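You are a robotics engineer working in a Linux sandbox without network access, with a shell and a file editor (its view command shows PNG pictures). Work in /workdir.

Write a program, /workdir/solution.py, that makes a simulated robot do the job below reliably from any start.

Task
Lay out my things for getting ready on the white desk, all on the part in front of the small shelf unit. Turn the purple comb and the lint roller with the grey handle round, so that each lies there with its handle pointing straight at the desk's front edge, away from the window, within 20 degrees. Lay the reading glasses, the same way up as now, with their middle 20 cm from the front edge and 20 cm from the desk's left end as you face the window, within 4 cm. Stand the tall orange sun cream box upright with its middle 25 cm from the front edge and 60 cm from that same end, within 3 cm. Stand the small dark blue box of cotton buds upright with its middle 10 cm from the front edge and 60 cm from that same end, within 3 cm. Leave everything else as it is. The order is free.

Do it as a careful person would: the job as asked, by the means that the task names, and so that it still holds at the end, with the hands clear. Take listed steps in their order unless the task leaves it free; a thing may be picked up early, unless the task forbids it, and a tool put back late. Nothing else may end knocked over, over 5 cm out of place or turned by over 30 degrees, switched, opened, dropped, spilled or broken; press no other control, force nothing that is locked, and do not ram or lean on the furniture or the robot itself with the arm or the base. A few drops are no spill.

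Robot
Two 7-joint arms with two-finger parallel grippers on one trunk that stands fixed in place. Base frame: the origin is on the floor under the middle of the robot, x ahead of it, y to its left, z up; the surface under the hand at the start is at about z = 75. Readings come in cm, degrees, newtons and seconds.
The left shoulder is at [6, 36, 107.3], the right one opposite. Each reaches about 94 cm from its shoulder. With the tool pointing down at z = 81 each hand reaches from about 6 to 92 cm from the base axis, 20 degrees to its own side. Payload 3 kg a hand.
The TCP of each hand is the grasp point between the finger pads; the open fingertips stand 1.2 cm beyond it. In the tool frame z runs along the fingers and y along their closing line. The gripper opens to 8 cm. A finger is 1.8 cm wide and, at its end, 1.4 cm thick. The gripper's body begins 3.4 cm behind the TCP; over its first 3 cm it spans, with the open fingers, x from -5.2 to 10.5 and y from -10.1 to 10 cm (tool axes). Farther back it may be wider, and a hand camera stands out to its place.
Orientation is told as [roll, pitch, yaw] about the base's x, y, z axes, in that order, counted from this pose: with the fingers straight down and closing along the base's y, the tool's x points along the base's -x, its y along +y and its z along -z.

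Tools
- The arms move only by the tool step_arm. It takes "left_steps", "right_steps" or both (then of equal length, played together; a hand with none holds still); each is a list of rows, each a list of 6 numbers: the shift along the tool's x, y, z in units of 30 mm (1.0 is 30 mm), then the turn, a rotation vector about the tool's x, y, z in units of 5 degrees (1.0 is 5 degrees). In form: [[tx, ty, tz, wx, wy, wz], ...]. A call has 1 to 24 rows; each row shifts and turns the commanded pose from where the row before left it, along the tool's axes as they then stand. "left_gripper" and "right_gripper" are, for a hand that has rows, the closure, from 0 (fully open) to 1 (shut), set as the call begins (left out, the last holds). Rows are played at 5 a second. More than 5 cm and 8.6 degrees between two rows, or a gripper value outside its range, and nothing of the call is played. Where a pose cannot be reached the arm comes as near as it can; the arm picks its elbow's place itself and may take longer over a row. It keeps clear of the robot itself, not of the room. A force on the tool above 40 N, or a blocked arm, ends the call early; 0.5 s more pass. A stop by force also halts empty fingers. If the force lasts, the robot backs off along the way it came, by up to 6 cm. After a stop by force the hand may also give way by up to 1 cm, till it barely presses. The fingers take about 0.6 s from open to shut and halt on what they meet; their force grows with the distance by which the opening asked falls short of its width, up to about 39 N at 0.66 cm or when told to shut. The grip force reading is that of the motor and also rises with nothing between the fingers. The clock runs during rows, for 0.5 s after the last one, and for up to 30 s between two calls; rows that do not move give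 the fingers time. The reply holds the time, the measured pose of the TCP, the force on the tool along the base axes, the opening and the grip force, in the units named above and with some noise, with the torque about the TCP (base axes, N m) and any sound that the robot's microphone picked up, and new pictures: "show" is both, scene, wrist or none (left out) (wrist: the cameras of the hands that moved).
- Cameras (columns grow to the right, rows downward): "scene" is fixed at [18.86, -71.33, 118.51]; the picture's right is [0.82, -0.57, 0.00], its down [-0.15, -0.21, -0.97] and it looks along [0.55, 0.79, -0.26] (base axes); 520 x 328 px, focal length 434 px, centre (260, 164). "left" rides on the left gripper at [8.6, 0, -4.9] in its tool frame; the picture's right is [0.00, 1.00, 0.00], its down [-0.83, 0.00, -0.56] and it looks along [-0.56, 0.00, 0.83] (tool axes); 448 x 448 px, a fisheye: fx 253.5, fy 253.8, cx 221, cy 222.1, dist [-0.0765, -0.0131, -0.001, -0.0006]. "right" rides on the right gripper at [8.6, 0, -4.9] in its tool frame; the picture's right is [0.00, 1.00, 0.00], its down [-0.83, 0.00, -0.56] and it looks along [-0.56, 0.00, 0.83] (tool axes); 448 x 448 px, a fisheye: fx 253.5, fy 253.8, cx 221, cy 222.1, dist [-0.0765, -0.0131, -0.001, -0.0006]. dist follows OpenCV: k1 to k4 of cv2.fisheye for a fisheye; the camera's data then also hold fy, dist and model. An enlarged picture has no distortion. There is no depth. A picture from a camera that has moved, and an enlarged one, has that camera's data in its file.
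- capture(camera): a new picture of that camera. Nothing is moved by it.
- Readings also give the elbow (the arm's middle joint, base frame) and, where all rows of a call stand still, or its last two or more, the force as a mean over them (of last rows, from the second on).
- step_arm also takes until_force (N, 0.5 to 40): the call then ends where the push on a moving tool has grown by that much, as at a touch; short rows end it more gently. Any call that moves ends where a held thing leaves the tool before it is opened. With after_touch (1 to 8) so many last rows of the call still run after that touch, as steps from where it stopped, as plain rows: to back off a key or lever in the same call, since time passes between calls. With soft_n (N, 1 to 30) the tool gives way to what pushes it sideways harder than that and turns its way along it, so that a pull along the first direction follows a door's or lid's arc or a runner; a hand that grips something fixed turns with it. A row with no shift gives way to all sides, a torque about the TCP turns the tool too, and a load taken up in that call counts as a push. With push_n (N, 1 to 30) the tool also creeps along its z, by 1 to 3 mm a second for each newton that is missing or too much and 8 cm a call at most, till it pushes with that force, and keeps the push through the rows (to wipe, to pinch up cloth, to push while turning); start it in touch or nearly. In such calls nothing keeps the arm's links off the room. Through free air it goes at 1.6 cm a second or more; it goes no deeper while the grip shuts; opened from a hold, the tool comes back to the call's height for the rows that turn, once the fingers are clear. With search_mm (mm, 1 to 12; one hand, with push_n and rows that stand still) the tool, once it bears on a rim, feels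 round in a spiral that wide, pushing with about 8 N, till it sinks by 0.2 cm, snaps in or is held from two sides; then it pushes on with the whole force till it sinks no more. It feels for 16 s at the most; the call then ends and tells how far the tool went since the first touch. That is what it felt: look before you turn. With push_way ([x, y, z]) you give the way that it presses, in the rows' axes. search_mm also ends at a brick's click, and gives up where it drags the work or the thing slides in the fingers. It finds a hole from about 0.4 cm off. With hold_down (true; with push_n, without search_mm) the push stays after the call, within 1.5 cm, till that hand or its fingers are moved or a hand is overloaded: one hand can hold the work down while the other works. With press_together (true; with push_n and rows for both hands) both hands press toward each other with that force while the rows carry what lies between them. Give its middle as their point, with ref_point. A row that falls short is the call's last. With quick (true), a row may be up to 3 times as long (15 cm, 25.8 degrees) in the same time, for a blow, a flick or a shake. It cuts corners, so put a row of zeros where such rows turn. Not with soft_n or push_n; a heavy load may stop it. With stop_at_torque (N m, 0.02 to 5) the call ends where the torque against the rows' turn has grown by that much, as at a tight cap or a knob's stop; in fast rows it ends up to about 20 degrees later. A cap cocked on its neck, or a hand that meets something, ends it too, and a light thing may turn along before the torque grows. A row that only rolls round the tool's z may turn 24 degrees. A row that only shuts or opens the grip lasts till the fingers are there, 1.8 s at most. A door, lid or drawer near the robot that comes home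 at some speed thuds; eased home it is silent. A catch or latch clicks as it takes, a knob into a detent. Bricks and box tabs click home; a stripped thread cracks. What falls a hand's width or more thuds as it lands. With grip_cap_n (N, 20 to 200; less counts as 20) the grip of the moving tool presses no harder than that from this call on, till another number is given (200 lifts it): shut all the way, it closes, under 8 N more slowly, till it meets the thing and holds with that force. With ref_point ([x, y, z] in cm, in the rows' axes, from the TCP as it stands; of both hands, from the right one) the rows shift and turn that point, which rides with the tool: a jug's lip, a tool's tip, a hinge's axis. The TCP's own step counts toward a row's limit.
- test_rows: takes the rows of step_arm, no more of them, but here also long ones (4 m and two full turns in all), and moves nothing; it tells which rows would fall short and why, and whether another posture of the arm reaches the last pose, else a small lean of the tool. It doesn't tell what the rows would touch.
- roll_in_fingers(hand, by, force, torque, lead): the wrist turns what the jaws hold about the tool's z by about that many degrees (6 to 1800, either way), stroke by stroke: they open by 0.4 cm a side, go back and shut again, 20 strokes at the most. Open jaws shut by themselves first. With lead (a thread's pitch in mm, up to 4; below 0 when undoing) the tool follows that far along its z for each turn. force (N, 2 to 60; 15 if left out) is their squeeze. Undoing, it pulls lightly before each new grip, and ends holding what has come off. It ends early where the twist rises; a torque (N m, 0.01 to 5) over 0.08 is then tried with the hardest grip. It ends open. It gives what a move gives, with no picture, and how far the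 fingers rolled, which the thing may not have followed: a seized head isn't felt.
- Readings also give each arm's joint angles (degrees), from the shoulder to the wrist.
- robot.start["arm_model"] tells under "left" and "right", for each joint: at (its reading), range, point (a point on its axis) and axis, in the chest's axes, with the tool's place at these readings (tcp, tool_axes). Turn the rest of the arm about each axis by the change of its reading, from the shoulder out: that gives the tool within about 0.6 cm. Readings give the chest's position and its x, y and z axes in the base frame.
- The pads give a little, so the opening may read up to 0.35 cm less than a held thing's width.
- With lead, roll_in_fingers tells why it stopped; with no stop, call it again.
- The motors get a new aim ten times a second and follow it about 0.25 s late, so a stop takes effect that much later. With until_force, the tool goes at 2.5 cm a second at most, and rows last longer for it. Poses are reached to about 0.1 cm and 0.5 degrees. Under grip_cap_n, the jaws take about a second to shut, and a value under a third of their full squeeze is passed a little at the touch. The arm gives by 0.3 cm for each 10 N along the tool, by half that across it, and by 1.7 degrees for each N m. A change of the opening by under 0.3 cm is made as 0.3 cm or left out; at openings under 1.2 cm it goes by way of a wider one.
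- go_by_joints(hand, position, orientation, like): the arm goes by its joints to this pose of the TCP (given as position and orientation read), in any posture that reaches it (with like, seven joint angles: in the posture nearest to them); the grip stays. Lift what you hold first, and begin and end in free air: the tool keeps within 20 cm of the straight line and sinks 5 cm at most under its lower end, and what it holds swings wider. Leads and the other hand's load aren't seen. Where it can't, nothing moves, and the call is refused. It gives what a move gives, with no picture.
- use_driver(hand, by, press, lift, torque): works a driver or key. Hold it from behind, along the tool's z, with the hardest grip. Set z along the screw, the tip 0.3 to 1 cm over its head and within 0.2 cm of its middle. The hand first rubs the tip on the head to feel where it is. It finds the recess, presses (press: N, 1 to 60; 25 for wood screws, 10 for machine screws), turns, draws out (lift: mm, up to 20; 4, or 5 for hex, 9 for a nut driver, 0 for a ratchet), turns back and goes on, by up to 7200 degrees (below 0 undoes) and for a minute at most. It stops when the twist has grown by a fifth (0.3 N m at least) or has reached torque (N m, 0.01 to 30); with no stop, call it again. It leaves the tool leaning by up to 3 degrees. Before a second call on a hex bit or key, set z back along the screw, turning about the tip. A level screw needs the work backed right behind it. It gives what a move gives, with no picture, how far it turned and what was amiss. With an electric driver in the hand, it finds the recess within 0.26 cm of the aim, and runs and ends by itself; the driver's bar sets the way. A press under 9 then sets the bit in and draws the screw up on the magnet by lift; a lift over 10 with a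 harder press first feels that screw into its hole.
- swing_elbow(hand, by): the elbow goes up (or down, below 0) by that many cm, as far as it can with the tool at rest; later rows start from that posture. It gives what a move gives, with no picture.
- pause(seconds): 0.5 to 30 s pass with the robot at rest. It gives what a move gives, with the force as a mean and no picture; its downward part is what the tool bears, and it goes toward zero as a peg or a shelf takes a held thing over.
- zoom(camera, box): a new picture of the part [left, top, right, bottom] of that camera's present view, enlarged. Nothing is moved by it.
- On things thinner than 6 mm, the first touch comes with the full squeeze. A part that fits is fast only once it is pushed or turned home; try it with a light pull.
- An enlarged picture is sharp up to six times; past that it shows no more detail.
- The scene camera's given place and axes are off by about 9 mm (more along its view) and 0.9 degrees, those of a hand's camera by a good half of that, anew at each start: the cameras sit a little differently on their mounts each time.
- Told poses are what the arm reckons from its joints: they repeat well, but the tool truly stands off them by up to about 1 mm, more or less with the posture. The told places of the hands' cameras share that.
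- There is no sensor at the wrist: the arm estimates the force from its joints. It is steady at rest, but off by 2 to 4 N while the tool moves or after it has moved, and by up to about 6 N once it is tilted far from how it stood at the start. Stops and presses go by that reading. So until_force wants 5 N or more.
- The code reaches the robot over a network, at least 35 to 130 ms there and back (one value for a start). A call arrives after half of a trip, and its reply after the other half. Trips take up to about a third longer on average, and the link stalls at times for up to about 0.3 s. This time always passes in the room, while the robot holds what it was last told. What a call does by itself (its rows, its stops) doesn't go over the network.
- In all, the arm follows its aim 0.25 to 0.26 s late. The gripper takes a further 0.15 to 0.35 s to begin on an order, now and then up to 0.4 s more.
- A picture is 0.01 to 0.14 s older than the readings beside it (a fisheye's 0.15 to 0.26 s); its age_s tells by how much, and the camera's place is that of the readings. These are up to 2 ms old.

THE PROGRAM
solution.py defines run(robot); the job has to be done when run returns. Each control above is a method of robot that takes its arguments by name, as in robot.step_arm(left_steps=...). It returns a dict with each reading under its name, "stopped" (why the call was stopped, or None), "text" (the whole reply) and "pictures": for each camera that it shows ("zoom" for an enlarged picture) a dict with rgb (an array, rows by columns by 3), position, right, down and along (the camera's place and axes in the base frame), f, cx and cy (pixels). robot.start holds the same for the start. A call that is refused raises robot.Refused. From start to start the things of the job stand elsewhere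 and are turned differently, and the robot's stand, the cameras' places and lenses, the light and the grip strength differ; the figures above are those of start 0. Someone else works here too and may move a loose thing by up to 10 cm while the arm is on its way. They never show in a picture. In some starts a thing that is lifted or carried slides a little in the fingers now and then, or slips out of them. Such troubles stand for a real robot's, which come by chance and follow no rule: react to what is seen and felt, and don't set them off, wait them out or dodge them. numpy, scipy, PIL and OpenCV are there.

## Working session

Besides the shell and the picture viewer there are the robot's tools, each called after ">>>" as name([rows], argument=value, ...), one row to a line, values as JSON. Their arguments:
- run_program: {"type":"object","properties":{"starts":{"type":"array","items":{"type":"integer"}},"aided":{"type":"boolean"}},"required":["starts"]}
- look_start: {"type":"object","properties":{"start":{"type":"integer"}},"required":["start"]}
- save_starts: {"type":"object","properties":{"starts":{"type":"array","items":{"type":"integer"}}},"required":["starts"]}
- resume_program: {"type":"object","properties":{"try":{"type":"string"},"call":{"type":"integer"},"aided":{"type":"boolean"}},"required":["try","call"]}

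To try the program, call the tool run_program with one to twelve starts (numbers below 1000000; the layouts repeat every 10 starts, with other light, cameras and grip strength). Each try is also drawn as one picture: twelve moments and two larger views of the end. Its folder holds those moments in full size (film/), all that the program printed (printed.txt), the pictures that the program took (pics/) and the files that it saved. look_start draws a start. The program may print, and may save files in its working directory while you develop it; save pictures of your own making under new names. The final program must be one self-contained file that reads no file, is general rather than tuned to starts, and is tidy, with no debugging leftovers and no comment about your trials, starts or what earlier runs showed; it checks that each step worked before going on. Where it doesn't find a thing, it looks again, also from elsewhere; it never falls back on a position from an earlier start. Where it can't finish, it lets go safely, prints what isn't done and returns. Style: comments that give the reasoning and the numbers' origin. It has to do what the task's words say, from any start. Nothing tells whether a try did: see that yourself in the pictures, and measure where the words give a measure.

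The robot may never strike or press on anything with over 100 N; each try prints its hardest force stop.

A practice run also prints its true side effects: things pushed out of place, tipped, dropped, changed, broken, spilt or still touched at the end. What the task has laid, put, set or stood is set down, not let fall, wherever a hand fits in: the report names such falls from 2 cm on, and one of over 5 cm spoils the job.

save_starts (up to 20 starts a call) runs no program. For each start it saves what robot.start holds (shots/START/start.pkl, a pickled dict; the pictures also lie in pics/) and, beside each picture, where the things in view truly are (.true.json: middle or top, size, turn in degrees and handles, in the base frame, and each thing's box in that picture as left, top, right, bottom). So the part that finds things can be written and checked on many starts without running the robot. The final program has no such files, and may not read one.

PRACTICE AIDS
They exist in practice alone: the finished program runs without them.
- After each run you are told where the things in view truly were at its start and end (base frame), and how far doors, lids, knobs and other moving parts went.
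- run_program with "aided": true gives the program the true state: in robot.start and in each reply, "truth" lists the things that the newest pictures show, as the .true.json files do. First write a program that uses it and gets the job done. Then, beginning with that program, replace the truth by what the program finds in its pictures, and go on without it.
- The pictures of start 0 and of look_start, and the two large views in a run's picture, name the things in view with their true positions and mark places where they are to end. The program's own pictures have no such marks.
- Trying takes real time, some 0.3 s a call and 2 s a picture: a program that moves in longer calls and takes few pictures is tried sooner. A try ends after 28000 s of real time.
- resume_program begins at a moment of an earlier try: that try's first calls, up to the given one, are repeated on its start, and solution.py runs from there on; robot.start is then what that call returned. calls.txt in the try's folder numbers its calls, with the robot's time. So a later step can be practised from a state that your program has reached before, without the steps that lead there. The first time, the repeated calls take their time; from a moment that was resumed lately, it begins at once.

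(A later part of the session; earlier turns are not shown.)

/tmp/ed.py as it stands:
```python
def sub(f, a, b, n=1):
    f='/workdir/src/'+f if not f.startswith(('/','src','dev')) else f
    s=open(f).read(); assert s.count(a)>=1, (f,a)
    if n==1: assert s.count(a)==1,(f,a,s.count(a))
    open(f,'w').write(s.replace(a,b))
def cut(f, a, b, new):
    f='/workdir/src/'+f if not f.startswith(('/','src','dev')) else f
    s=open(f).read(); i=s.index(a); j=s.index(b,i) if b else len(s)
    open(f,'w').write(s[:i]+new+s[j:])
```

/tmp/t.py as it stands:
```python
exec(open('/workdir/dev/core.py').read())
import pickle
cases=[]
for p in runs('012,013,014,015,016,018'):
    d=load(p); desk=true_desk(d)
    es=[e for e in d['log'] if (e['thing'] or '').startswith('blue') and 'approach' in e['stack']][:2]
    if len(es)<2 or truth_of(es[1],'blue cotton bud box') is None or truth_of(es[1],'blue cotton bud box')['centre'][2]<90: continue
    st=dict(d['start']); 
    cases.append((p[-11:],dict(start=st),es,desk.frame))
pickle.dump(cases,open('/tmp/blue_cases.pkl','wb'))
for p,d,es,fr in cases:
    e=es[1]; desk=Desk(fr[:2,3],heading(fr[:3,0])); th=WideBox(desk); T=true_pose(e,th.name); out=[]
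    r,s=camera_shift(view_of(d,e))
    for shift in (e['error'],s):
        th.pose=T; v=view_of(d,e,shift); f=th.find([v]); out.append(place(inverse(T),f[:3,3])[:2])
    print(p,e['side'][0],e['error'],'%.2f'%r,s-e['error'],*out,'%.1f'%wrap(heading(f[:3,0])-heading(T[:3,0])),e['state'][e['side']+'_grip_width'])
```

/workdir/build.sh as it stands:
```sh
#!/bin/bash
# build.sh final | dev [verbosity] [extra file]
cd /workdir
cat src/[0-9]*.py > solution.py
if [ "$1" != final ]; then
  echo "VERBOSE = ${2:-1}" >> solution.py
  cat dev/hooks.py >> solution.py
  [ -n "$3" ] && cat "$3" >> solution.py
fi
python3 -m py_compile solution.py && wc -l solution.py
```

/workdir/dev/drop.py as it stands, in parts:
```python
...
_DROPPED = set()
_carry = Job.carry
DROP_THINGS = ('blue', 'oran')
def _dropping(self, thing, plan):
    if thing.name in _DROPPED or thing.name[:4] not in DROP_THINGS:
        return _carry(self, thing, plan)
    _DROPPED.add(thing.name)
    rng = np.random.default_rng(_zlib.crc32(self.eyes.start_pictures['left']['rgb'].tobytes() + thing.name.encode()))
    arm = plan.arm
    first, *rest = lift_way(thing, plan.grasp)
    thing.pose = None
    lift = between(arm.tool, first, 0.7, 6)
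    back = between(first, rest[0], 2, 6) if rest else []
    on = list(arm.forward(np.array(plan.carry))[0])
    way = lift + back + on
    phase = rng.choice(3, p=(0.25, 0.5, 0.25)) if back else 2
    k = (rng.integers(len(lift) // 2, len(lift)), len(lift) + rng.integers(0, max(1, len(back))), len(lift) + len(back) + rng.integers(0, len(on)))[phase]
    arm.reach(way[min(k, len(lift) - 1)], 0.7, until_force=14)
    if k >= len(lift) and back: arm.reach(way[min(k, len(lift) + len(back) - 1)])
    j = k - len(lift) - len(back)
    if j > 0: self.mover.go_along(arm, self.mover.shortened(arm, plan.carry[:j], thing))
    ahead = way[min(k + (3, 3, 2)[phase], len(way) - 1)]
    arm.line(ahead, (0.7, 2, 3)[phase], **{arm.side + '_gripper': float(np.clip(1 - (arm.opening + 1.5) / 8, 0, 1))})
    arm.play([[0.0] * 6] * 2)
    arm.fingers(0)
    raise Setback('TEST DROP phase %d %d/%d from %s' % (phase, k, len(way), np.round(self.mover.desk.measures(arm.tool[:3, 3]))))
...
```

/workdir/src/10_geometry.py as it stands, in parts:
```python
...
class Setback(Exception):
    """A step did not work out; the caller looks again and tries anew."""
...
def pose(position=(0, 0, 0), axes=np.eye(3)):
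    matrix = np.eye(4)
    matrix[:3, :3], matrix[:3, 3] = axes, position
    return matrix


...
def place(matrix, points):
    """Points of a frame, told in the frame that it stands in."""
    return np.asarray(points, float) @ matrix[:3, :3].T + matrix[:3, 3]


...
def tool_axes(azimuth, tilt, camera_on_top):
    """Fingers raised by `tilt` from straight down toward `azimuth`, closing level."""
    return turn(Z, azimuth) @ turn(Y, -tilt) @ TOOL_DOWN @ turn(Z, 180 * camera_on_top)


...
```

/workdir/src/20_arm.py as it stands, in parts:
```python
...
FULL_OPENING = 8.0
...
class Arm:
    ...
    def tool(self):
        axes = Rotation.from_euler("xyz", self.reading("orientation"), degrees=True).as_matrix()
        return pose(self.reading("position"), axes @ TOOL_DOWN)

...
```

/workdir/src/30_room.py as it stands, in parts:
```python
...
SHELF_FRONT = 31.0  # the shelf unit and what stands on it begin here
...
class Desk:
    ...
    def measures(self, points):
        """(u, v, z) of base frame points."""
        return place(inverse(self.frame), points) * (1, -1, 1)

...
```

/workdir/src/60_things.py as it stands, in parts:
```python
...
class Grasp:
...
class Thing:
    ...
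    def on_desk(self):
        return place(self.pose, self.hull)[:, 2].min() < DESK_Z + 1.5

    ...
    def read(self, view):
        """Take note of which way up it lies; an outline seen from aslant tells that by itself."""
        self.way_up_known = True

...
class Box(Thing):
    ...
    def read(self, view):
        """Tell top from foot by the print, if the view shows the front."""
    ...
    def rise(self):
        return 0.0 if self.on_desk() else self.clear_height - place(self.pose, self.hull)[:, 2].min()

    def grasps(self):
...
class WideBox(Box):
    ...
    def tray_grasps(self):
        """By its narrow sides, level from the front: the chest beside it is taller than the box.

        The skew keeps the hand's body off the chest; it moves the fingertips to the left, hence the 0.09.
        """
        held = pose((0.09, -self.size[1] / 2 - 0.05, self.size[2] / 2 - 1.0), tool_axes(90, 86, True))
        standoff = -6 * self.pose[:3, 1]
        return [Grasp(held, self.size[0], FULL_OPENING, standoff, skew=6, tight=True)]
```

View /workdir/view/a.png

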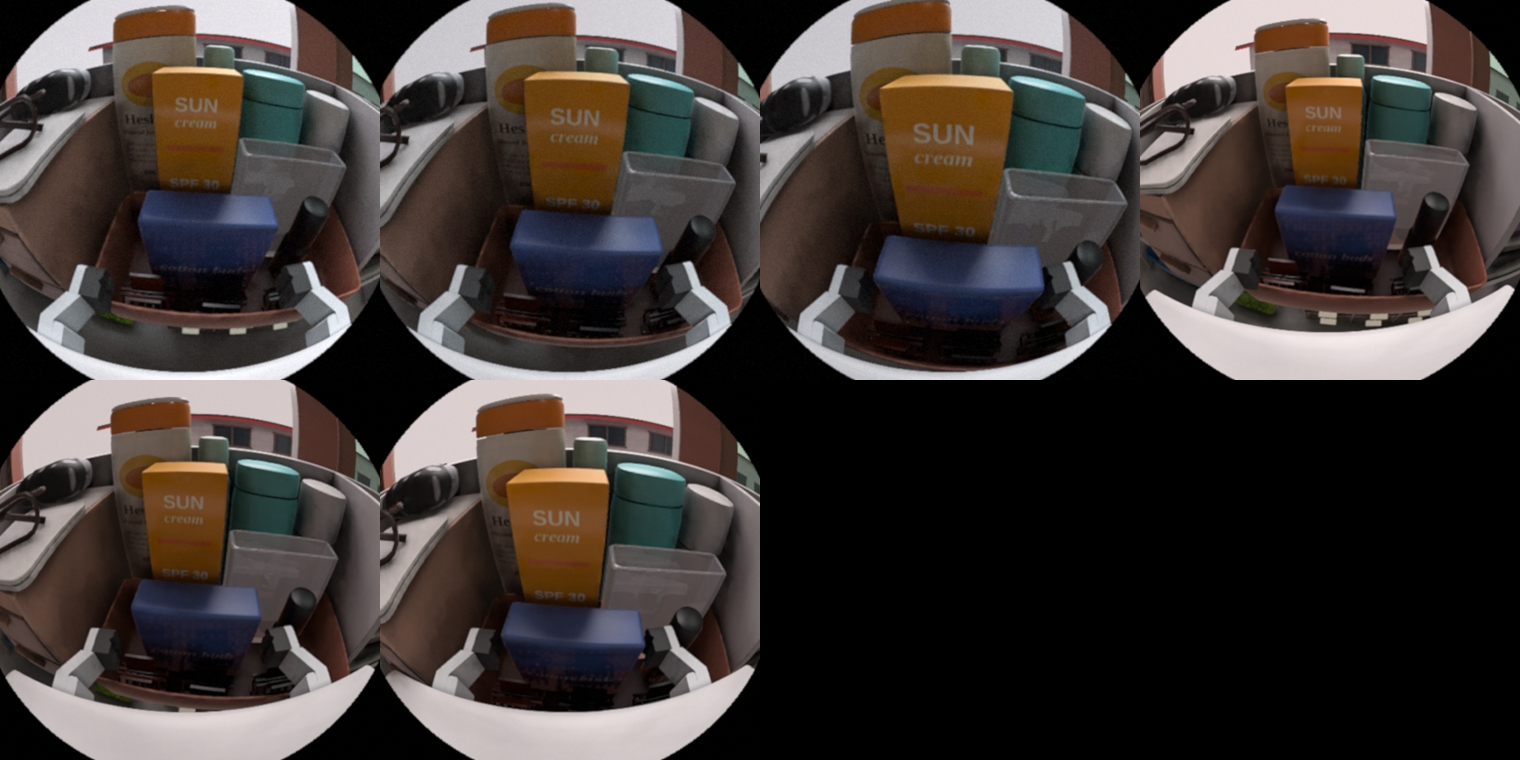

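```bash
cd /workdir; python3 - <<'EOF'
exec(open('/tmp/ed.py').read())
f='60_things.py'
cut(f,'''        """By its narrow sides, level from the front''',None,'''        """By its narrow sides, level from the front: the chest beside it is taller than the box.

        The skew keeps the hand's body off the chest; it moves the fingertips to the left, hence the 0.09.
        It also lets the right fingertip lead by 8 mm.  There are only 3 mm to spare on either side,
        so each finger in turn is given the other's share as it passes the front corner.
        """
        held = pose((0.09, -self.size[1] / 2 - 0.05, self.size[2] / 2 - 1.0), tool_axes(90, 86, True))
        funnel = ((0.25, -2.6, 0), (0.25, -1.5, 0), (-0.25, -1.2, 0), (-0.25, -0.5, 0))
        return [Grasp(held, self.size[0], FULL_OPENING, -6 * self.pose[:3, 1], skew=6, tight=True, funnel=funnel)]

''')
sub(f,'''        return 0.0 if self.on_desk() else self.clear_height - place(self.pose, self.hull)[:, 2].min()
''','''        u, _, z = self.desk.measures(place(self.pose, self.hull)).T
        return 0.0 if self.on_desk() or u.max() < SHELF_FRONT else self.clear_height - z.min()
''')
EOF
for t in roller comb glasses blue orange; do echo $t; python3 dev/plans.py $t 0 2>&1 | cut -c1-100 | paste -sd'|' ; done; python3 /tmp/t.py 2>&1 | tail -34 | cut -c1-150
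```

```text
roller
0 True r2 (17,72 z+ -180) 0.2s|1 True l2 (17,72 z+ -180) 0.1s|2 True r1 (17,72 z+ -180) 0.2s|3 True r2 (17,72 z+ -180) 0.1s|4 True r1 (17,72 z+ -180) 0.2s|5 True r2 (17,72 z+ -180) 0.1s|6 True r1 (17,72 z+ -180) 0.2s|7 True r2 (17,72 z+ -180) 0.1s|8 True r2 (17,72 z+ -180) 0.2s|9 True r1 (17,72 z+ -180) 0.2s
comb
0 True l1 (16,31 z+ -180) 0.1s|1 True l2 (16,31 z+ -180) 0.1s|2 True l1 (16,31 z+ -180) 0.1s|3 True l1 (16,31 z+ -180) 0.1s|4 True r1 (16,31 z+ -180) 0.2s|5 True r1 (16,31 z+ -180) 0.2s|6 True r1 (16,31 z+ -180) 0.2s|7 True r1 (16,31 z+ -180) 0.2s|8 True r2 (16,31 z+ -180) 0.1s|9 True r1 (16,31 z+ -180) 0.2s
glasses
0 True l8 (20,20 z+ -45) 0.3s|1 True l6 (20,20 z+ 0) 1.1s|2 True l8 (20,20 z+ -45) 0.3s|3 True l7 (20,20 z+ -25) 0.3s|4 True l7 (20,20 z+ -45) 0.3s|5 True l11 (20,20 z+ -45) 0.4s|6 True l11 (20,20 z+ -45) 0.4s|7 True l7 (20,20 z+ -25) 0.3s|8 True l7 (20,20 z+ -25) 0.3s|9 True l7 (20,20 z+ -25) 0.2s
blue
0 True l2 (10,60 z+ -90) 0.1s|1 True l2 (10,60 z+ -90) 0.1s|2 True l2 (10,60 z+ -90) 0.1s|3 True l2 (10,60 z+ -90) 0.1s|4 True l2 (10,60 z+ -90) 0.1s|5 True l3 (10,60 z+ -90) 0.1s|6 True l3 (10,60 z+ -90) 0.1s|7 True l2 (10,60 z+ -90) 0.1s|8 True l2 (10,60 z+ -90) 0.1s|9 True l2 (10,60 z+ -90) 0.1s
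orange
0 True l3 (25,60 z+ -90) 0.2s|1 True l2 (25,60 z+ -90) 0.1s|2 True r3 (25,60 z+ -90) 0.2s|3 True l2 (25,60 z+ -90) 0.1s|4 True l2 (25,60 z+ -90) 0.2s|5 True r2 (25,60 z+ -90) 0.1s|6 True r2 (25,60 z+ -90) 0.1s|7 True l2 (25,60 z+ -90) 0.1s|8 True r2 (25,60 z+ -90) 0.1s|9 True r2 (25,60 z+ -90) 0.1s
/012_start0 l [-0.13  0.29  0.09] 0.97 [ 0.06  0.07 -0.01] [-0.17 -0.04] [-0.11  0.03] -0.6 8.0
013_start31 l [ 0.17 -0.07 -0.13] 0.96 [0.01 0.02 0.03] [0.07 0.3 ] [0.09 0.34] -1.0 8.01
013_start32 l [-0.15  0.31  0.41] 0.98 [ 0.06  0.07 -0.07] [-0.14  0.25] [-0.05  0.26] -0.1 7.97
013_start33 l [0.58 0.09 0.23] 0.97 [ 0.06 -0.02 -0.01] [-0.11  0.12] [-0.12  0.17] -0.4 8.01
013_start34 l [ 0.3   0.41 -0.74] 0.97 [ 0.04 -0.01 -0.1 ] [-0.03  0.16] [-0.03  0.13] -0.6 7.99
013_start35 l [0.02 0.09 0.33] 0.96 [ 0.05 -0.05  0.02] [-0.16  0.25] [-0.19  0.32] 0.2 7.97
013_start36 l [-0.21  0.62  0.84] 0.98 [ 0.    0.   -0.01] [-0.1   0.27] [-0.07  0.28] -0.3 8.0
014_start12 l [ 0.4  -0.14  0.42] 0.98 [0.04 0.02 0.  ] [-0.03  0.22] [-0.    0.25] -1.5 8.0
014_start14 l [0.13 0.38 0.59] 0.98 [ 0.02 -0.   -0.01] [-0.02  0.14] [-0.01  0.14] -1.0 7.99
014_start27 l [ 1.07 -0.74 -0.6 ] 0.99 [ 0.    0.05 -0.04] [-0.23  0.32] [-0.19  0.29] -0.4 8.0
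014_start37 l [-0.27 -0.48  0.91] 0.97 [-0.05 -0.03  0.01] [0.01 0.33] [-0.02  0.29] -0.5 8.01
014_start38 l [-0.03  0.29  0.19] 0.97 [ 0.02 -0.12  0.04] [0.11 0.28] [-0.    0.32] 0.4 8.0
014_start39 l [-0.05 -0.12 -0.53] 0.98 [ 0.07 -0.06  0.02] [-0.04  0.11] [-0.07  0.2 ] -0.9 8.01
015_start40 l [ 0.85  0.17 -0.38] 0.98 [-0.   -0.05  0.01] [0.03 0.24] [-0.01  0.24] -0.5 8.01
015_start42 l [0.1  0.23 0.25] 0.98 [0.05 0.08 0.02] [-0.14  0.07] [-0.06  0.13] -0.1 8.0
015_start43 l [ 0.56 -0.52 -0.68] 0.97 [ 0.1  -0.04 -0.  ] [0.03 0.15] [0.1  0.23] -1.0 7.97
016_start41 l [ 0.45 -0.16 -0.15] 0.98 [0.12 0.01 0.  ] [-0.05  0.03] [-0.    0.15] -1.2 8.01
016_start44 l [-0.41 -0.23  0.39] 0.98 [-0.01  0.05  0.08] [-0.09  0.09] [-0.07  0.16] -0.8 7.99
016_start45 l [-0.06  0.13  0.02] 0.96 [ 0.05 -0.04 -0.03] [0.02 0.31] [0.02 0.33] -1.3 7.99
016_start46 l [ 0.14  0.74 -0.05] 0.98 [ 0.05 -0.08 -0.05] [0.05 0.21] [0.02 0.21] -1.4 7.96
016_start47 l [ 0.61  0.13 -1.09] 0.98 [ 0.1  -0.07  0.02] [-0.01  0.17] [-0.03  0.3 ] -1.6 8.02
016_start48 l [0.51 0.06 0.  ] 0.97 [ 0.04 -0.07 -0.09] [0.06 0.2 ] [0.04 0.15] -0.7 8.0
016_start49 l [ 0.34  0.94 -0.12] 0.98 [0.07 0.01 0.  ] [-0.02  0.1 ] [0.01 0.16] -1.6 7.98
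016_start50 l [-0.27  0.02  0.23] 0.96 [-0.02 -0.01  0.01] [0.05 0.15] [0.02 0.12] -1.3 8.0
016_start51 l [ 0.83  0.51 -0.61] 0.97 [0.05 0.07 0.03] [-0.03  0.16] [0.03 0.23] -1.2 8.0
016_start52 l [ 0.61 -0.67 -0.86] 0.97 [ 0.15 -0.07 -0.05] [-0.03  0.15] [-0.04  0.27] -1.1 7.95
018_start55 l [0.12 0.51 0.62] 0.98 [ 0.02 -0.03  0.07] [0.02 0.16] [-0.02  0.22] -0.9 7.98
018_start56 l [-0.26 -0.5   1.28] 0.96 [0.04 0.12 0.05] [-0.2   0.29] [-0.11  0.37] -0.8 7.95
018_start57 l [-0.26  0.29  0.1 ] 0.97 [0.04 0.01 0.02] [0.01 0.25] [0.02 0.31] -0.6 7.98
018_start58 l [ 0.75 -0.47 -0.42] 0.98 [0.03 0.02 0.02] [-0.12  0.18] [-0.1   0.22] -0.5 7.99
018_start59 l [0.4  0.01 0.79] 0.97 [ 0.03 -0.03  0.02] [-0.12  0.19] [-0.15  0.22] -0.6 8.02
018_start61 l [ 0.99  0.29 -0.06] 0.94 [-0.02  0.07  0.01] [0.03 0.19] [0.09 0.17] -1.6 7.99
```

```bash
cd /workdir; python3 - <<'EOF'
exec(open('/tmp/ed.py').read())
f='dev/drop.py'
cut(f,'DROP_THINGS =','    arm = plan.arm','''DROP_CHANCE = dict(lint=0.25, purp=0.25, read=0.5, blue=0.35, oran=0.35); HOLD_CHANCE = 0.2
def _dropping(self, thing, plan):
    if thing.name in _DROPPED:
        return _carry(self, thing, plan)
    _DROPPED.add(thing.name)
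    rng = np.random.default_rng(_zlib.crc32(self.eyes.start_pictures['left']['rgb'].tobytes() + thing.name.encode()))
    dice = rng.uniform()
    keep = dice > 1 - HOLD_CHANCE
    if dice > DROP_CHANCE[thing.name[:4]] and not keep:
        return _carry(self, thing, plan)
''')
sub(f,'''    ahead = way''','''    if keep: raise Setback('TEST HOLD phase %d %d/%d at %s' % (phase, k, len(way), np.round(self.mover.desk.measures(arm.tool[:3, 3]))))
    ahead = way''')
EOF
./build.sh dev 1 dev/drop.py
```

```text
2189 solution.py
```

>>> run_program(starts=[65,66,67,68,69,70,71,72], aided=true)

```text
start 65: the program ran to its end; ended at 393 s after 268 calls; force stops 0; side effects: bud box was dropped, not set down; sun cream was dropped, not set down; picture: runs/020_start65/film.png
truly, at the start (base frame, cm): purple comb middle [66.0, 2.1, 75.2], turned 25.0 degrees; window desk top top [68.5, -5.0, 75.0], turned -90.0 degrees; lint roller middle [69.7, -15.7, 77.6], turned 122.0 degrees; reading glasses middle [85.2, 5.3, 103.9], turned -60.0 degrees; orange sun cream box middle [91.2, -7.7, 97.5], turned -90.0 degrees; blue cotton bud box middle [88.1, -8.6, 94.3], turned -90.0 degrees
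truly, at the end (base frame, cm): purple comb middle [67.8, 3.5, 75.2], turned -180.0 degrees; window desk top top [68.5, -5.0, 75.0], turned -90.0 degrees; lint roller middle [69.6, -37.1, 77.6], turned 0.0 degrees; reading glasses middle [71.9, 14.3, 76.4], turned -44.0 degrees; orange sun cream box middle [77.0, -25.5, 82.1], turned -90.0 degrees; blue cotton bud box middle [62.0, -25.5, 78.9], turned -90.0 degrees
truly, parts that move: brown hair clip jaw turns from 0 (shut) to 55 (open) degrees: -0 at the start, -0 to -0 on the way, -0 at the end; upper pink drawer slides from 0 (shut) to 90 (open) mm: 0 at the start, 0 to 0 on the way, 0 at the end; black hair clip jaw turns from 0 (shut) to 55 (open) degrees: -0 at the start, -0 to -0 on the way, -0 at the end; black hair clip jaw turns from 0 (shut) to 55 (open) degrees: -0 at the start, -0 to -0 on the way, -0 at the end; top centre organiser drawer slides from 0 (shut) to 85 (open) mm: 0 at the start, 0 to 0 on the way, 0 at the end; top right organiser drawer slides from 0 (shut) to 85 (open) mm: 0 at the start, 0 to 0 on the way, 0 at the end; brown binder clip jaw turns from 0 (shut) to 35 (open) degrees: -0 at the start, -0 to -0 on the way, -0 at the end; bottom centre organiser drawer slides from 0 (shut) to 85 (open) mm: 0 at the start, 0 to 0 on the way, 0 at the end
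OK 0 deg (18,71), 0 deg (16,30), 0.3 cm, 0.5 cm, 0.5 cm {'lint roller': 'TEST DROP phase 2 13/21 from [17. 65. 81', 'blue box of cotton buds': 'TEST DROP phase 1 11/24 from [ 26.  43. ', 'orange sun cream box': 'TEST DROP phase 2 25/28 from [25. 60. 91'} done [1, 1, 1, 1, 1]

start 66: the program ran to its end; ended at 240 s after 170 calls; force stops 0; side effects: none; picture: runs/020_start66/film.png
truly, at the start (base frame, cm): purple comb middle [62.0, 4.8, 75.2], turned 32.0 degrees; window desk top top [68.5, -5.0, 75.0], turned -90.0 degrees; lint roller middle [62.8, -9.8, 77.6], turned -147.0 degrees; reading glasses middle [85.2, 5.3, 103.9], turned -60.0 degrees; orange sun cream box middle [91.2, -7.7, 97.5], turned -90.0 degrees; blue cotton bud box middle [88.1, -8.6, 94.3], turned -90.0 degrees; white compact middle [87.4, 2.7, 102.1], turned -83.0 degrees; nail polish cap middle [88.7, -15.3, 96.6], turned -90.0 degrees; black hair clip jaw middle [86.2, -14.9, 91.7], turned to -0.0 degrees (shut 0.0, open 55.0); green game counter middle [86.2, 22.2, 95.0], turned -128.0 degrees; purple game counter middle [86.7, 20.3, 94.3], turned -77.0 degrees; dark nail polish middle [88.7, -15.3, 93.2], turned -90.0 degrees; black hair clip jaw middle [86.0, -9.9, 91.7], turned to -0.0 degrees (shut 0.0, open 55.0); upper pink drawer middle [89.0, 4.0, 96.8], slid to 0.0 (shut 0.0, open 9.0); pink game counter middle [88.2, 18.9, 94.9], turned -82.0 degrees; clear plastic cup middle [88.3, 20.8, 95.0], turned -90.0 degrees
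truly, at the end (base frame, cm): purple comb middle [67.9, 3.0, 75.2], turned 180.0 degrees; window desk top top [68.5, -5.0, 75.0], turned -90.0 degrees; lint roller middle [69.3, -37.5, 77.6], turned 0.0 degrees; reading glasses middle [72.1, 13.7, 76.4], turned -43.0 degrees; orange sun cream box middle [76.4, -26.0, 82.1], turned -90.0 degrees; blue cotton bud box middle [61.7, -26.3, 78.9], turned -95.0 degrees
truly, parts that move: black hair clip jaw turns from 0 (shut) to 55 (open) degrees: -0 at the start, -0 to -0 on the way, -0 at the end; black hair clip jaw turns from 0 (shut) to 55 (open) degrees: -0 at the start, -0 to -0 on the way, -0 at the end; upper pink drawer slides from 0 (shut) to 90 (open) mm: 0 at the start, 0 to 0 on the way, 0 at the end; brown hair clip jaw turns from 0 (shut) to 55 (open) degrees: -0 at the start, -0 to -0 on the way, -0 at the end; lower pink drawer slides from 0 (shut) to 90 (open) mm: 0 at the start, 0 to 0 on the way, 0 at the end; bottom left organiser drawer slides from 0 (shut) to 85 (open) mm: 0 at the start, 0 to 0 on the way, 0 at the end; middle left organiser drawer slides from 0 (shut) to 85 (open) mm: 0 at the start, 0 to 0 on the way, 0 at the end; middle right organiser drawer slides from 0 (shut) to 85 (open) mm: 0 at the start, 0 to 0 on the way, 0 at the end
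OK 0 deg (18,72), 0 deg (16,31), 0.4 cm, 0.3 cm, 0.4 cm {'purple comb': 'TEST HOLD phase 2 12/15 at [13. 30. 79.]', 'orange sun cream box': 'TEST HOLD phase 1 15/28 at [ 34.  42. 11'} done [1, 1, 1, 1, 1]

start 67: the program ran to its end; ended at 239 s after 164 calls; force stops 0; side effects: none; picture: runs/020_start67/film.png
truly, at the start (base frame, cm): purple comb middle [60.0, 8.0, 75.2], turned 0.0 degrees; window desk top top [63.5, 0.0, 75.0], turned -90.0 degrees; lint roller middle [63.3, -3.7, 77.6], turned -48.0 degrees; reading glasses middle [80.2, 10.3, 103.9], turned -60.0 degrees; orange sun cream box middle [86.2, -2.7, 97.5], turned -90.0 degrees; blue cotton bud box middle [83.1, -3.6, 94.3], turned -90.0 degrees; orange pencil middle [85.2, 34.7, 99.5], turned -90.0 degrees; blue ballpoint pen middle [84.8, 31.6, 97.4], turned -90.0 degrees; green game counter middle [81.2, 27.2, 95.0], turned -128.0 degrees; black ballpoint pen middle [86.4, 30.3, 97.9], turned -90.0 degrees; black ballpoint pen middle [84.7, 33.0, 96.8], turned -90.0 degrees; green glue cap middle [92.1, 34.8, 103.6], turned -90.0 degrees; purple game counter middle [81.7, 25.3, 94.3], turned -77.0 degrees; white compact middle [82.5, 7.7, 102.1], turned -83.0 degrees; yellow highlighter middle [87.1, 34.3, 97.9], turned -90.0 degrees; clear plastic cup middle [83.3, 25.8, 95.0], turned -90.0 degrees
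truly, at the end (base frame, cm): purple comb middle [62.6, 7.7, 75.2], turned -180.0 degrees; window desk top top [63.5, 0.0, 75.0], turned -90.0 degrees; lint roller middle [64.2, -32.7, 77.6], turned 1.0 degrees; reading glasses middle [66.3, 18.9, 76.4], turned -22.0 degrees; orange sun cream box middle [71.5, -21.0, 82.1], turned -91.0 degrees; blue cotton bud box middle [56.6, -21.5, 78.9], turned -95.0 degrees
truly, parts that move: black hair clip jaw turns from 0 (shut) to 55 (open) degrees: -0 at the start, -0 to -0 on the way, -0 at the end; black hair clip jaw turns from 0 (shut) to 55 (open) degrees: -0 at the start, -0 to -0 on the way, -0 at the end; brown hair clip jaw turns from 0 (shut) to 55 (open) degrees: -0 at the start, -0 to -0 on the way, -0 at the end; upper pink drawer slides from 0 (shut) to 90 (open) mm: 0 at the start, 0 to 0 on the way, 0 at the end; lower pink drawer slides from 0 (shut) to 90 (open) mm: 0 at the start, 0 to 0 on the way, 0 at the end; top left organiser drawer slides from 0 (shut) to 85 (open) mm: 0 at the start, 0 to 0 on the way, 0 at the end; middle left organiser drawer slides from 0 (shut) to 85 (open) mm: 0 at the start, 0 to 0 on the way, 0 at the end; bottom left organiser drawer slides from 0 (shut) to 85 (open) mm: 0 at the start, 0 to 0 on the way, 0 at the end
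OK 1 deg (17,72), 0 deg (16,31), 0.5 cm, 0.5 cm, 0.3 cm {'orange sun cream box': 'TEST HOLD phase 0 6/28 at [ 39.  42. 108'} done [1, 1, 1, 1, 1]

start 68: the program ran to its end; ended at 337 s after 232 calls; force stops 0; side effects: glasses was dropped, not set down; reading glasses was let fall 11 cm into its place; picture: runs/020_start68/film.png
truly, at the start (base frame, cm): purple comb middle [55.5, 10.1, 75.2], turned 154.0 degrees; window desk top top [63.5, 0.0, 75.0], turned -90.0 degrees; lint roller middle [62.0, -6.0, 77.6], turned -180.0 degrees; reading glasses middle [80.2, 10.3, 103.9], turned -60.0 degrees; orange sun cream box middle [86.3, -2.7, 97.5], turned -90.0 degrees; blue cotton bud box middle [83.2, -3.6, 94.3], turned -90.0 degrees; white compact middle [82.4, 7.7, 102.1], turned -83.0 degrees; green game counter middle [81.2, 27.2, 95.0], turned -128.0 degrees; purple game counter middle [81.7, 25.3, 94.3], turned -77.0 degrees; pink game counter middle [83.2, 24.0, 94.9], turned -82.0 degrees; clear plastic cup middle [83.3, 25.9, 95.0], turned -90.0 degrees; orange pencil middle [85.2, 34.7, 99.5], turned -90.0 degrees; blue ballpoint pen middle [84.8, 31.6, 97.4], turned -90.0 degrees; nail polish cap middle [83.7, -10.3, 96.6], turned -90.0 degrees; pink game counter middle [83.0, 24.2, 93.2], turned -82.0 degrees; black ballpoint pen middle [84.7, 33.0, 96.8], turned -90.0 degrees
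truly, at the end (base frame, cm): purple comb middle [63.2, 8.4, 75.2], turned -180.0 degrees; window desk top top [63.5, 0.0, 75.0], turned -90.0 degrees; lint roller middle [64.8, -32.1, 77.6], turned 0.0 degrees; reading glasses middle [67.0, 19.5, 76.4], turned 0.0 degrees; orange sun cream box middle [72.2, -20.6, 82.1], turned -89.0 degrees; blue cotton bud box middle [57.3, -20.7, 78.9], turned -114.0 degrees
truly, parts that move: brown hair clip jaw turns from 0 (shut) to 55 (open) degrees: -0 at the start, -0 to -0 on the way, -0 at the end; upper pink drawer slides from 0 (shut) to 90 (open) mm: 0 at the start, 0 to 0 on the way, 0 at the end; black hair clip jaw turns from 0 (shut) to 55 (open) degrees: -0 at the start, -0 to -0 on the way, -0 at the end; black hair clip jaw turns from 0 (shut) to 55 (open) degrees: -0 at the start, -0 to -0 on the way, -0 at the end; brown binder clip jaw turns from 0 (shut) to 35 (open) degrees: -0 at the start, -0 to -0 on the way, -0 at the end; middle right organiser drawer slides from 0 (shut) to 85 (open) mm: 0 at the start, 0 to 0 on the way, 0 at the end; black hair clip jaw turns from 0 (shut) to 55 (open) degrees: -0 at the start, -0 to -0 on the way, -0 at the end; top right organiser drawer slides from 0 (shut) to 85 (open) mm: 0 at the start, 0 to 0 on the way, 0 at the end
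OK 0 deg (18,71), 0 deg (16,31), 0.5 cm, 0.6 cm, 0.6 cm {'purple comb': 'TEST HOLD phase 2 7/8 at [11. 30. 79.]', 'reading glasses': 'TEST DROP phase 2 15/19 from [20. 21. 83', 'blue box of cotton buds': 'TEST DROP phase 1 10/24 from [ 28.  43. '} done [1, 1, 1, 1, 1]

start 69: the program ran to its end; ended at 295 s after 197 calls; force stops 0; side effects: none; picture: runs/020_start69/film.png
truly, at the start (base frame, cm): purple comb middle [62.2, 2.0, 75.2], turned 58.0 degrees; window desk top top [63.5, -5.0, 75.0], turned -90.0 degrees; lint roller middle [63.7, -12.4, 77.6], turned -176.0 degrees; reading glasses middle [80.2, 5.3, 103.9], turned -60.0 degrees; orange sun cream box middle [86.3, -7.7, 97.5], turned -90.0 degrees; blue cotton bud box middle [83.2, -8.6, 94.3], turned -90.0 degrees; white compact middle [82.4, 2.7, 102.1], turned -83.0 degrees; green game counter middle [81.2, 22.2, 95.0], turned -128.0 degrees; orange pencil middle [85.2, 29.7, 99.5], turned -90.0 degrees; purple game counter middle [81.7, 20.3, 94.3], turned -77.0 degrees; blue ballpoint pen middle [84.8, 26.6, 97.4], turned -90.0 degrees; pink game counter middle [83.2, 19.0, 94.9], turned -82.0 degrees; clear plastic cup middle [83.3, 20.9, 95.0], turned -90.0 degrees; black ballpoint pen middle [86.4, 25.3, 97.9], turned -90.0 degrees; yellow game counter middle [83.4, 22.7, 94.6], turned -82.0 degrees; black ballpoint pen middle [84.7, 28.0, 96.8], turned -90.0 degrees
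truly, at the end (base frame, cm): purple comb middle [62.9, 3.4, 75.2], turned -180.0 degrees; window desk top top [63.5, -5.0, 75.0], turned -90.0 degrees; lint roller middle [64.5, -37.0, 77.6], turned 1.0 degrees; reading glasses middle [66.6, 14.5, 76.4], turned -23.0 degrees; orange sun cream box middle [71.9, -25.4, 82.1], turned -90.0 degrees; blue cotton bud box middle [56.7, -25.8, 78.9], turned -95.0 degrees
truly, parts that move: black hair clip jaw turns from 0 (shut) to 55 (open) degrees: -0 at the start, -0 to -0 on the way, -0 at the end; brown hair clip jaw turns from 0 (shut) to 55 (open) degrees: -0 at the start, -0 to -0 on the way, -0 at the end; upper pink drawer slides from 0 (shut) to 90 (open) mm: 0 at the start, 0 to 0 on the way, 0 at the end; black hair clip jaw turns from 0 (shut) to 55 (open) degrees: -0 at the start, -0 to -0 on the way, -0 at the end; black hair clip jaw turns from 0 (shut) to 55 (open) degrees: -0 at the start, -0 to -0 on the way, -0 at the end; black binder clip jaw turns from 0 (shut) to 35 (open) degrees: -0 at the start, -0 to -0 on the way, -0 at the end; middle right organiser drawer slides from 0 (shut) to 85 (open) mm: 0 at the start, 0 to 0 on the way, 0 at the end; top right organiser drawer slides from 0 (shut) to 85 (open) mm: 0 at the start, 0 to 0 on the way, 0 at the end
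OK 1 deg (18,71), 0 deg (16,31), 0.5 cm, 0.2 cm, 0.6 cm {'reading glasses': 'TEST DROP phase 0 3/19 from [ 30.  29. 1'} done [1, 1, 1, 1, 1]

start 70: the program crashed; ended at 228 s after 146 calls; force stops 0; side effects: glasses was dropped, not set down; reading glasses was let fall 31 cm into its place; picture: runs/020_start70/film.png
truly, at the start (base frame, cm): purple comb middle [63.9, 12.5, 75.2], turned -36.0 degrees; window desk top top [68.5, 5.0, 75.0], turned -90.0 degrees; lint roller middle [62.8, -6.5, 77.6], turned 115.0 degrees; reading glasses middle [85.2, 15.3, 103.9], turned -60.0 degrees; orange sun cream box middle [91.3, 2.3, 97.5], turned -90.0 degrees; blue cotton bud box middle [88.2, 1.4, 94.3], turned -90.0 degrees; white compact middle [87.5, 12.7, 102.1], turned -83.0 degrees; green game counter middle [86.2, 32.2, 95.0], turned -128.0 degrees; purple game counter middle [86.7, 30.3, 94.3], turned -77.0 degrees; pink game counter middle [88.2, 28.9, 94.9], turned -82.0 degrees; clear plastic cup middle [88.3, 30.8, 95.0], turned -90.0 degrees; pink game counter middle [88.0, 29.2, 93.2], turned -82.0 degrees; blue ballpoint pen middle [89.8, 36.6, 97.4], turned -90.0 degrees; pink game counter middle [89.8, 29.7, 95.2], turned -88.0 degrees; orange pencil middle [90.2, 39.7, 99.5], turned -90.0 degrees; yellow game counter middle [87.3, 29.8, 91.9], turned -89.0 degrees
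truly, at the end (base frame, cm): purple comb middle [68.2, 12.4, 75.2], turned 180.0 degrees; window desk top top [68.5, 5.0, 75.0], turned -90.0 degrees; lint roller middle [69.7, -28.0, 77.6], turned 0.0 degrees; reading glasses middle [72.6, 26.6, 75.9], turned 97.0 degrees; orange sun cream box middle [91.3, 2.3, 97.5], turned -90.0 degrees; blue cotton bud box middle [88.2, 1.4, 94.3], turned -90.0 degrees; white compact middle [87.5, 12.7, 102.1], turned -83.0 degrees; brown hair clip jaw middle [86.0, 5.0, 91.7], turned to -0.0 degrees (shut 0.0, open 55.0); upper pink drawer middle [89.1, 14.0, 96.8], slid to 0.0 (shut 0.0, open 9.0); nail polish cap middle [88.7, -5.3, 96.6], turned -90.0 degrees; black hair clip jaw middle [86.0, 0.1, 91.7], turned to -0.0 degrees (shut 0.0, open 55.0); lotion cap middle [96.3, 5.7, 108.0], turned -90.0 degrees; pink mini chest middle [90.6, 14.0, 95.9], turned -90.0 degrees; black hair clip jaw middle [86.2, -4.9, 91.7], turned to -0.0 degrees (shut 0.0, open 55.0); blue cologne cap middle [96.6, 0.9, 104.7], turned -90.0 degrees; pink tray middle [88.4, -1.3, 92.3], turned -90.0 degrees
truly, parts that move: brown hair clip jaw turns from 0 (shut) to 55 (open) degrees: -0 at the start, -0 to -0 on the way, -0 at the end; upper pink drawer slides from 0 (shut) to 90 (open) mm: 0 at the start, 0 to 0 on the way, 0 at the end; black hair clip jaw turns from 0 (shut) to 55 (open) degrees: -0 at the start, -0 to -0 on the way, -0 at the end; black hair clip jaw turns from 0 (shut) to 55 (open) degrees: -0 at the start, -0 to -0 on the way, -0 at the end; black hair clip jaw turns from 0 (shut) to 55 (open) degrees: -0 at the start, -0 to -0 on the way, -0 at the end; top right organiser drawer slides from 0 (shut) to 85 (open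) mm: 0 at the start, 0 to 0 on the way, 0 at the end; top centre organiser drawer slides from 0 (shut) to 85 (open) mm: 0 at the start, 0 to 0 on the way, 0 at the end; brown binder clip jaw turns from 0 (shut) to 35 (open) degrees: -0 at the start, -0 to -0 on the way, -0 at the end
FAILED 0 deg (18,72), 0 deg (16,32), 2.7 cm tilt 143, 31.6 cm, 23.3 cm {'lint roller': 'the right arm was stopped: stopped (righ', 'purple comb': 'TEST DROP phase 2 9/15 from [14. 32. 79.', 'reading glasses': 'the left hand fell short by 0.1 cm (stop'} done [1, 1, 0, 0, 0]
Traceback (most recent call last):
  File "solution.py", line 2149, in run
    _run(robot)
    ~~~~^^^^^^^
  File "solution.py", line 2044, in run
    job.run()
    ~~~~~~~^^
  File "solution.py", line 2023, in run
    self.work_on(thing)
    ~~~~~~~~~~~~^^^^^^^
  File "solution.py", line 1985, in work_on
    self.eyes.examine(thing)
    ~~~~~~~~~~~~~~~~~^^^^^^^
  File "solution.py", line 1786, in examine
    sides = sorted((way * sides[0] for way in (1, -1)), key=lambda side: side @ thing.desk.inward)
  File "solution.py", line 1786, in <genexpr>
    sides = sorted((way * sides[0] for way in (1, -1)), key=lambda side: side @ thing.desk.inward)
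                          ~~~~~^^^
IndexError: list index out of range

start 71: the program ran to its end; ended at 429 s after 284 calls; force stops 0; side effects: none; picture: runs/020_start71/film.png
truly, at the start (base frame, cm): purple comb middle [45.8, 54.5, 75.2], turned -96.0 degrees; window desk top top [52.0, 52.0, 75.0], turned -45.0 degrees; lint roller middle [55.1, 46.7, 77.6], turned -135.0 degrees; reading glasses middle [56.5, 71.1, 103.9], turned -15.0 degrees; orange sun cream box middle [69.9, 66.2, 97.5], turned -45.0 degrees; blue cotton bud box middle [68.4, 63.3, 94.3], turned -45.0 degrees; white compact middle [59.9, 70.8, 102.1], turned -38.0 degrees; lotion cap middle [71.0, 72.2, 108.0], turned -45.0 degrees; upper pink drawer middle [60.1, 72.9, 96.8], slid to 0.0 (shut 0.0, open 9.0); spotted pouch middle [62.8, 79.4, 103.8]; pink mini chest middle [61.2, 74.0, 95.9], turned -45.0 degrees; blue cologne cap middle [74.7, 69.0, 104.7], turned -45.0 degrees; brown hair clip jaw middle [64.3, 64.4, 91.7], turned to -0.0 degrees (shut 0.0, open 55.0); lower pink drawer middle [60.1, 72.9, 91.9], slid to 0.0 (shut 0.0, open 9.0); nail polish cap middle [73.5, 59.0, 96.6], turned -45.0 degrees; black hair clip jaw middle [67.8, 61.0, 91.7], turned to -0.0 degrees (shut 0.0, open 55.0)
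truly, at the end (base frame, cm): purple comb middle [46.2, 56.9, 75.2], turned -135.0 degrees; window desk top top [52.0, 52.0, 75.0], turned -45.0 degrees; lint roller middle [75.7, 29.3, 77.6], turned 45.0 degrees; reading glasses middle [41.0, 67.3, 76.4], turned 90.0 degrees; orange sun cream box middle [72.8, 42.8, 82.1], turned -45.0 degrees; blue cotton bud box middle [62.4, 32.2, 78.9], turned 0.0 degrees; white compact middle [59.9, 70.8, 102.1], turned -38.0 degrees
truly, parts that move: upper pink drawer slides from 0 (shut) to 90 (open) mm: 0 at the start, 0 to 0 on the way, 0 at the end; brown hair clip jaw turns from 0 (shut) to 55 (open) degrees: -0 at the start, -0 to -0 on the way, -0 at the end; lower pink drawer slides from 0 (shut) to 90 (open) mm: 0 at the start, 0 to 0 on the way, 0 at the end; black hair clip jaw turns from 0 (shut) to 55 (open) degrees: -0 at the start, -0 to -0 on the way, -0 at the end; black hair clip jaw turns from 0 (shut) to 55 (open) degrees: -0 at the start, -0 to -0 on the way, -0 at the end; black hair clip jaw turns from 0 (shut) to 55 (open) degrees: -0 at the start, -0 to -0 on the way, -0 at the end; middle right organiser drawer slides from 0 (shut) to 85 (open) mm: 0 at the start, 0 to 0 on the way, 0 at the end; top right organiser drawer slides from 0 (shut) to 85 (open) mm: 0 at the start, 0 to 0 on the way, 0 at the end
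OK 0 deg (17,72), 0 deg (16,31), 0.5 cm, 0.4 cm, 0.2 cm {'purple comb': 'TEST HOLD phase 2 7/8 at [13. 33. 79.]', 'reading glasses': 'TEST HOLD phase 1 9/19 at [ 25.  29. 107', 'blue box of cotton buds': 'TEST HOLD phase 1 12/24 at [ 30.  42. 10', 'orange sun cream box': 'TEST DROP phase 1 20/29 from [ 25.  49. '} done [1, 1, 1, 1, 1]

start 72: the program ran to its end; ended at 411 s after 265 calls; force stops 0; side effects: none; picture: runs/020_start72/film.png
truly, at the start (base frame, cm): purple comb middle [70.4, 6.5, 75.2], turned -22.0 degrees; window desk top top [68.5, 0.0, 75.0], turned -90.0 degrees; lint roller middle [67.7, -3.4, 77.6], turned -163.0 degrees; reading glasses middle [85.2, 10.3, 103.9], turned -60.0 degrees; orange sun cream box middle [91.2, -2.7, 97.5], turned -90.0 degrees; blue cotton bud box middle [88.1, -3.6, 94.3], turned -90.0 degrees; nail polish cap middle [88.7, -10.3, 96.6], turned -90.0 degrees; white compact middle [87.5, 7.7, 102.1], turned -83.0 degrees; black hair clip jaw middle [86.2, -9.9, 91.7], turned to -0.0 degrees (shut 0.0, open 55.0)
truly, at the end (base frame, cm): purple comb middle [67.8, 7.7, 75.2], turned -180.0 degrees; window desk top top [68.5, 0.0, 75.0], turned -90.0 degrees; lint roller middle [69.1, -32.7, 77.6], turned 0.0 degrees; reading glasses middle [71.6, 19.1, 76.4], turned -70.0 degrees; orange sun cream box middle [76.4, -21.4, 82.1], turned -89.0 degrees; blue cotton bud box middle [61.6, -21.3, 78.9], turned -114.0 degrees
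truly, parts that move: black hair clip jaw turns from 0 (shut) to 55 (open) degrees: -0 at the start, -0 to -0 on the way, -0 at the end; brown hair clip jaw turns from 0 (shut) to 55 (open) degrees: -0 at the start, -0 to -0 on the way, -0 at the end; upper pink drawer slides from 0 (shut) to 90 (open) mm: 0 at the start, 0 to 0 on the way, 0 at the end; black hair clip jaw turns from 0 (shut) to 55 (open) degrees: -0 at the start, -0 to -0 on the way, -0 at the end; black hair clip jaw turns from 0 (shut) to 55 (open) degrees: -0 at the start, -0 to -0 on the way, -0 at the end; lower pink drawer slides from 0 (shut) to 90 (open) mm: 0 at the start, 0 to 0 on the way, 0 at the end; top left organiser drawer slides from 0 (shut) to 85 (open) mm: 0 at the start, 0 to 0 on the way, 0 at the end; middle left organiser drawer slides from 0 (shut) to 85 (open) mm: 0 at the start, 0 to 0 on the way, 0 at the end
OK 0 deg (17,72), 0 deg (16,31), 0.2 cm, 0.4 cm, 0.6 cm {'reading glasses': 'TEST DROP phase 1 9/19 from [ 22.  26. 1', 'blue box of cotton buds': 'TEST DROP phase 0 7/24 from [ 33.  42. 1'} done [1, 1, 1, 1, 1]
```

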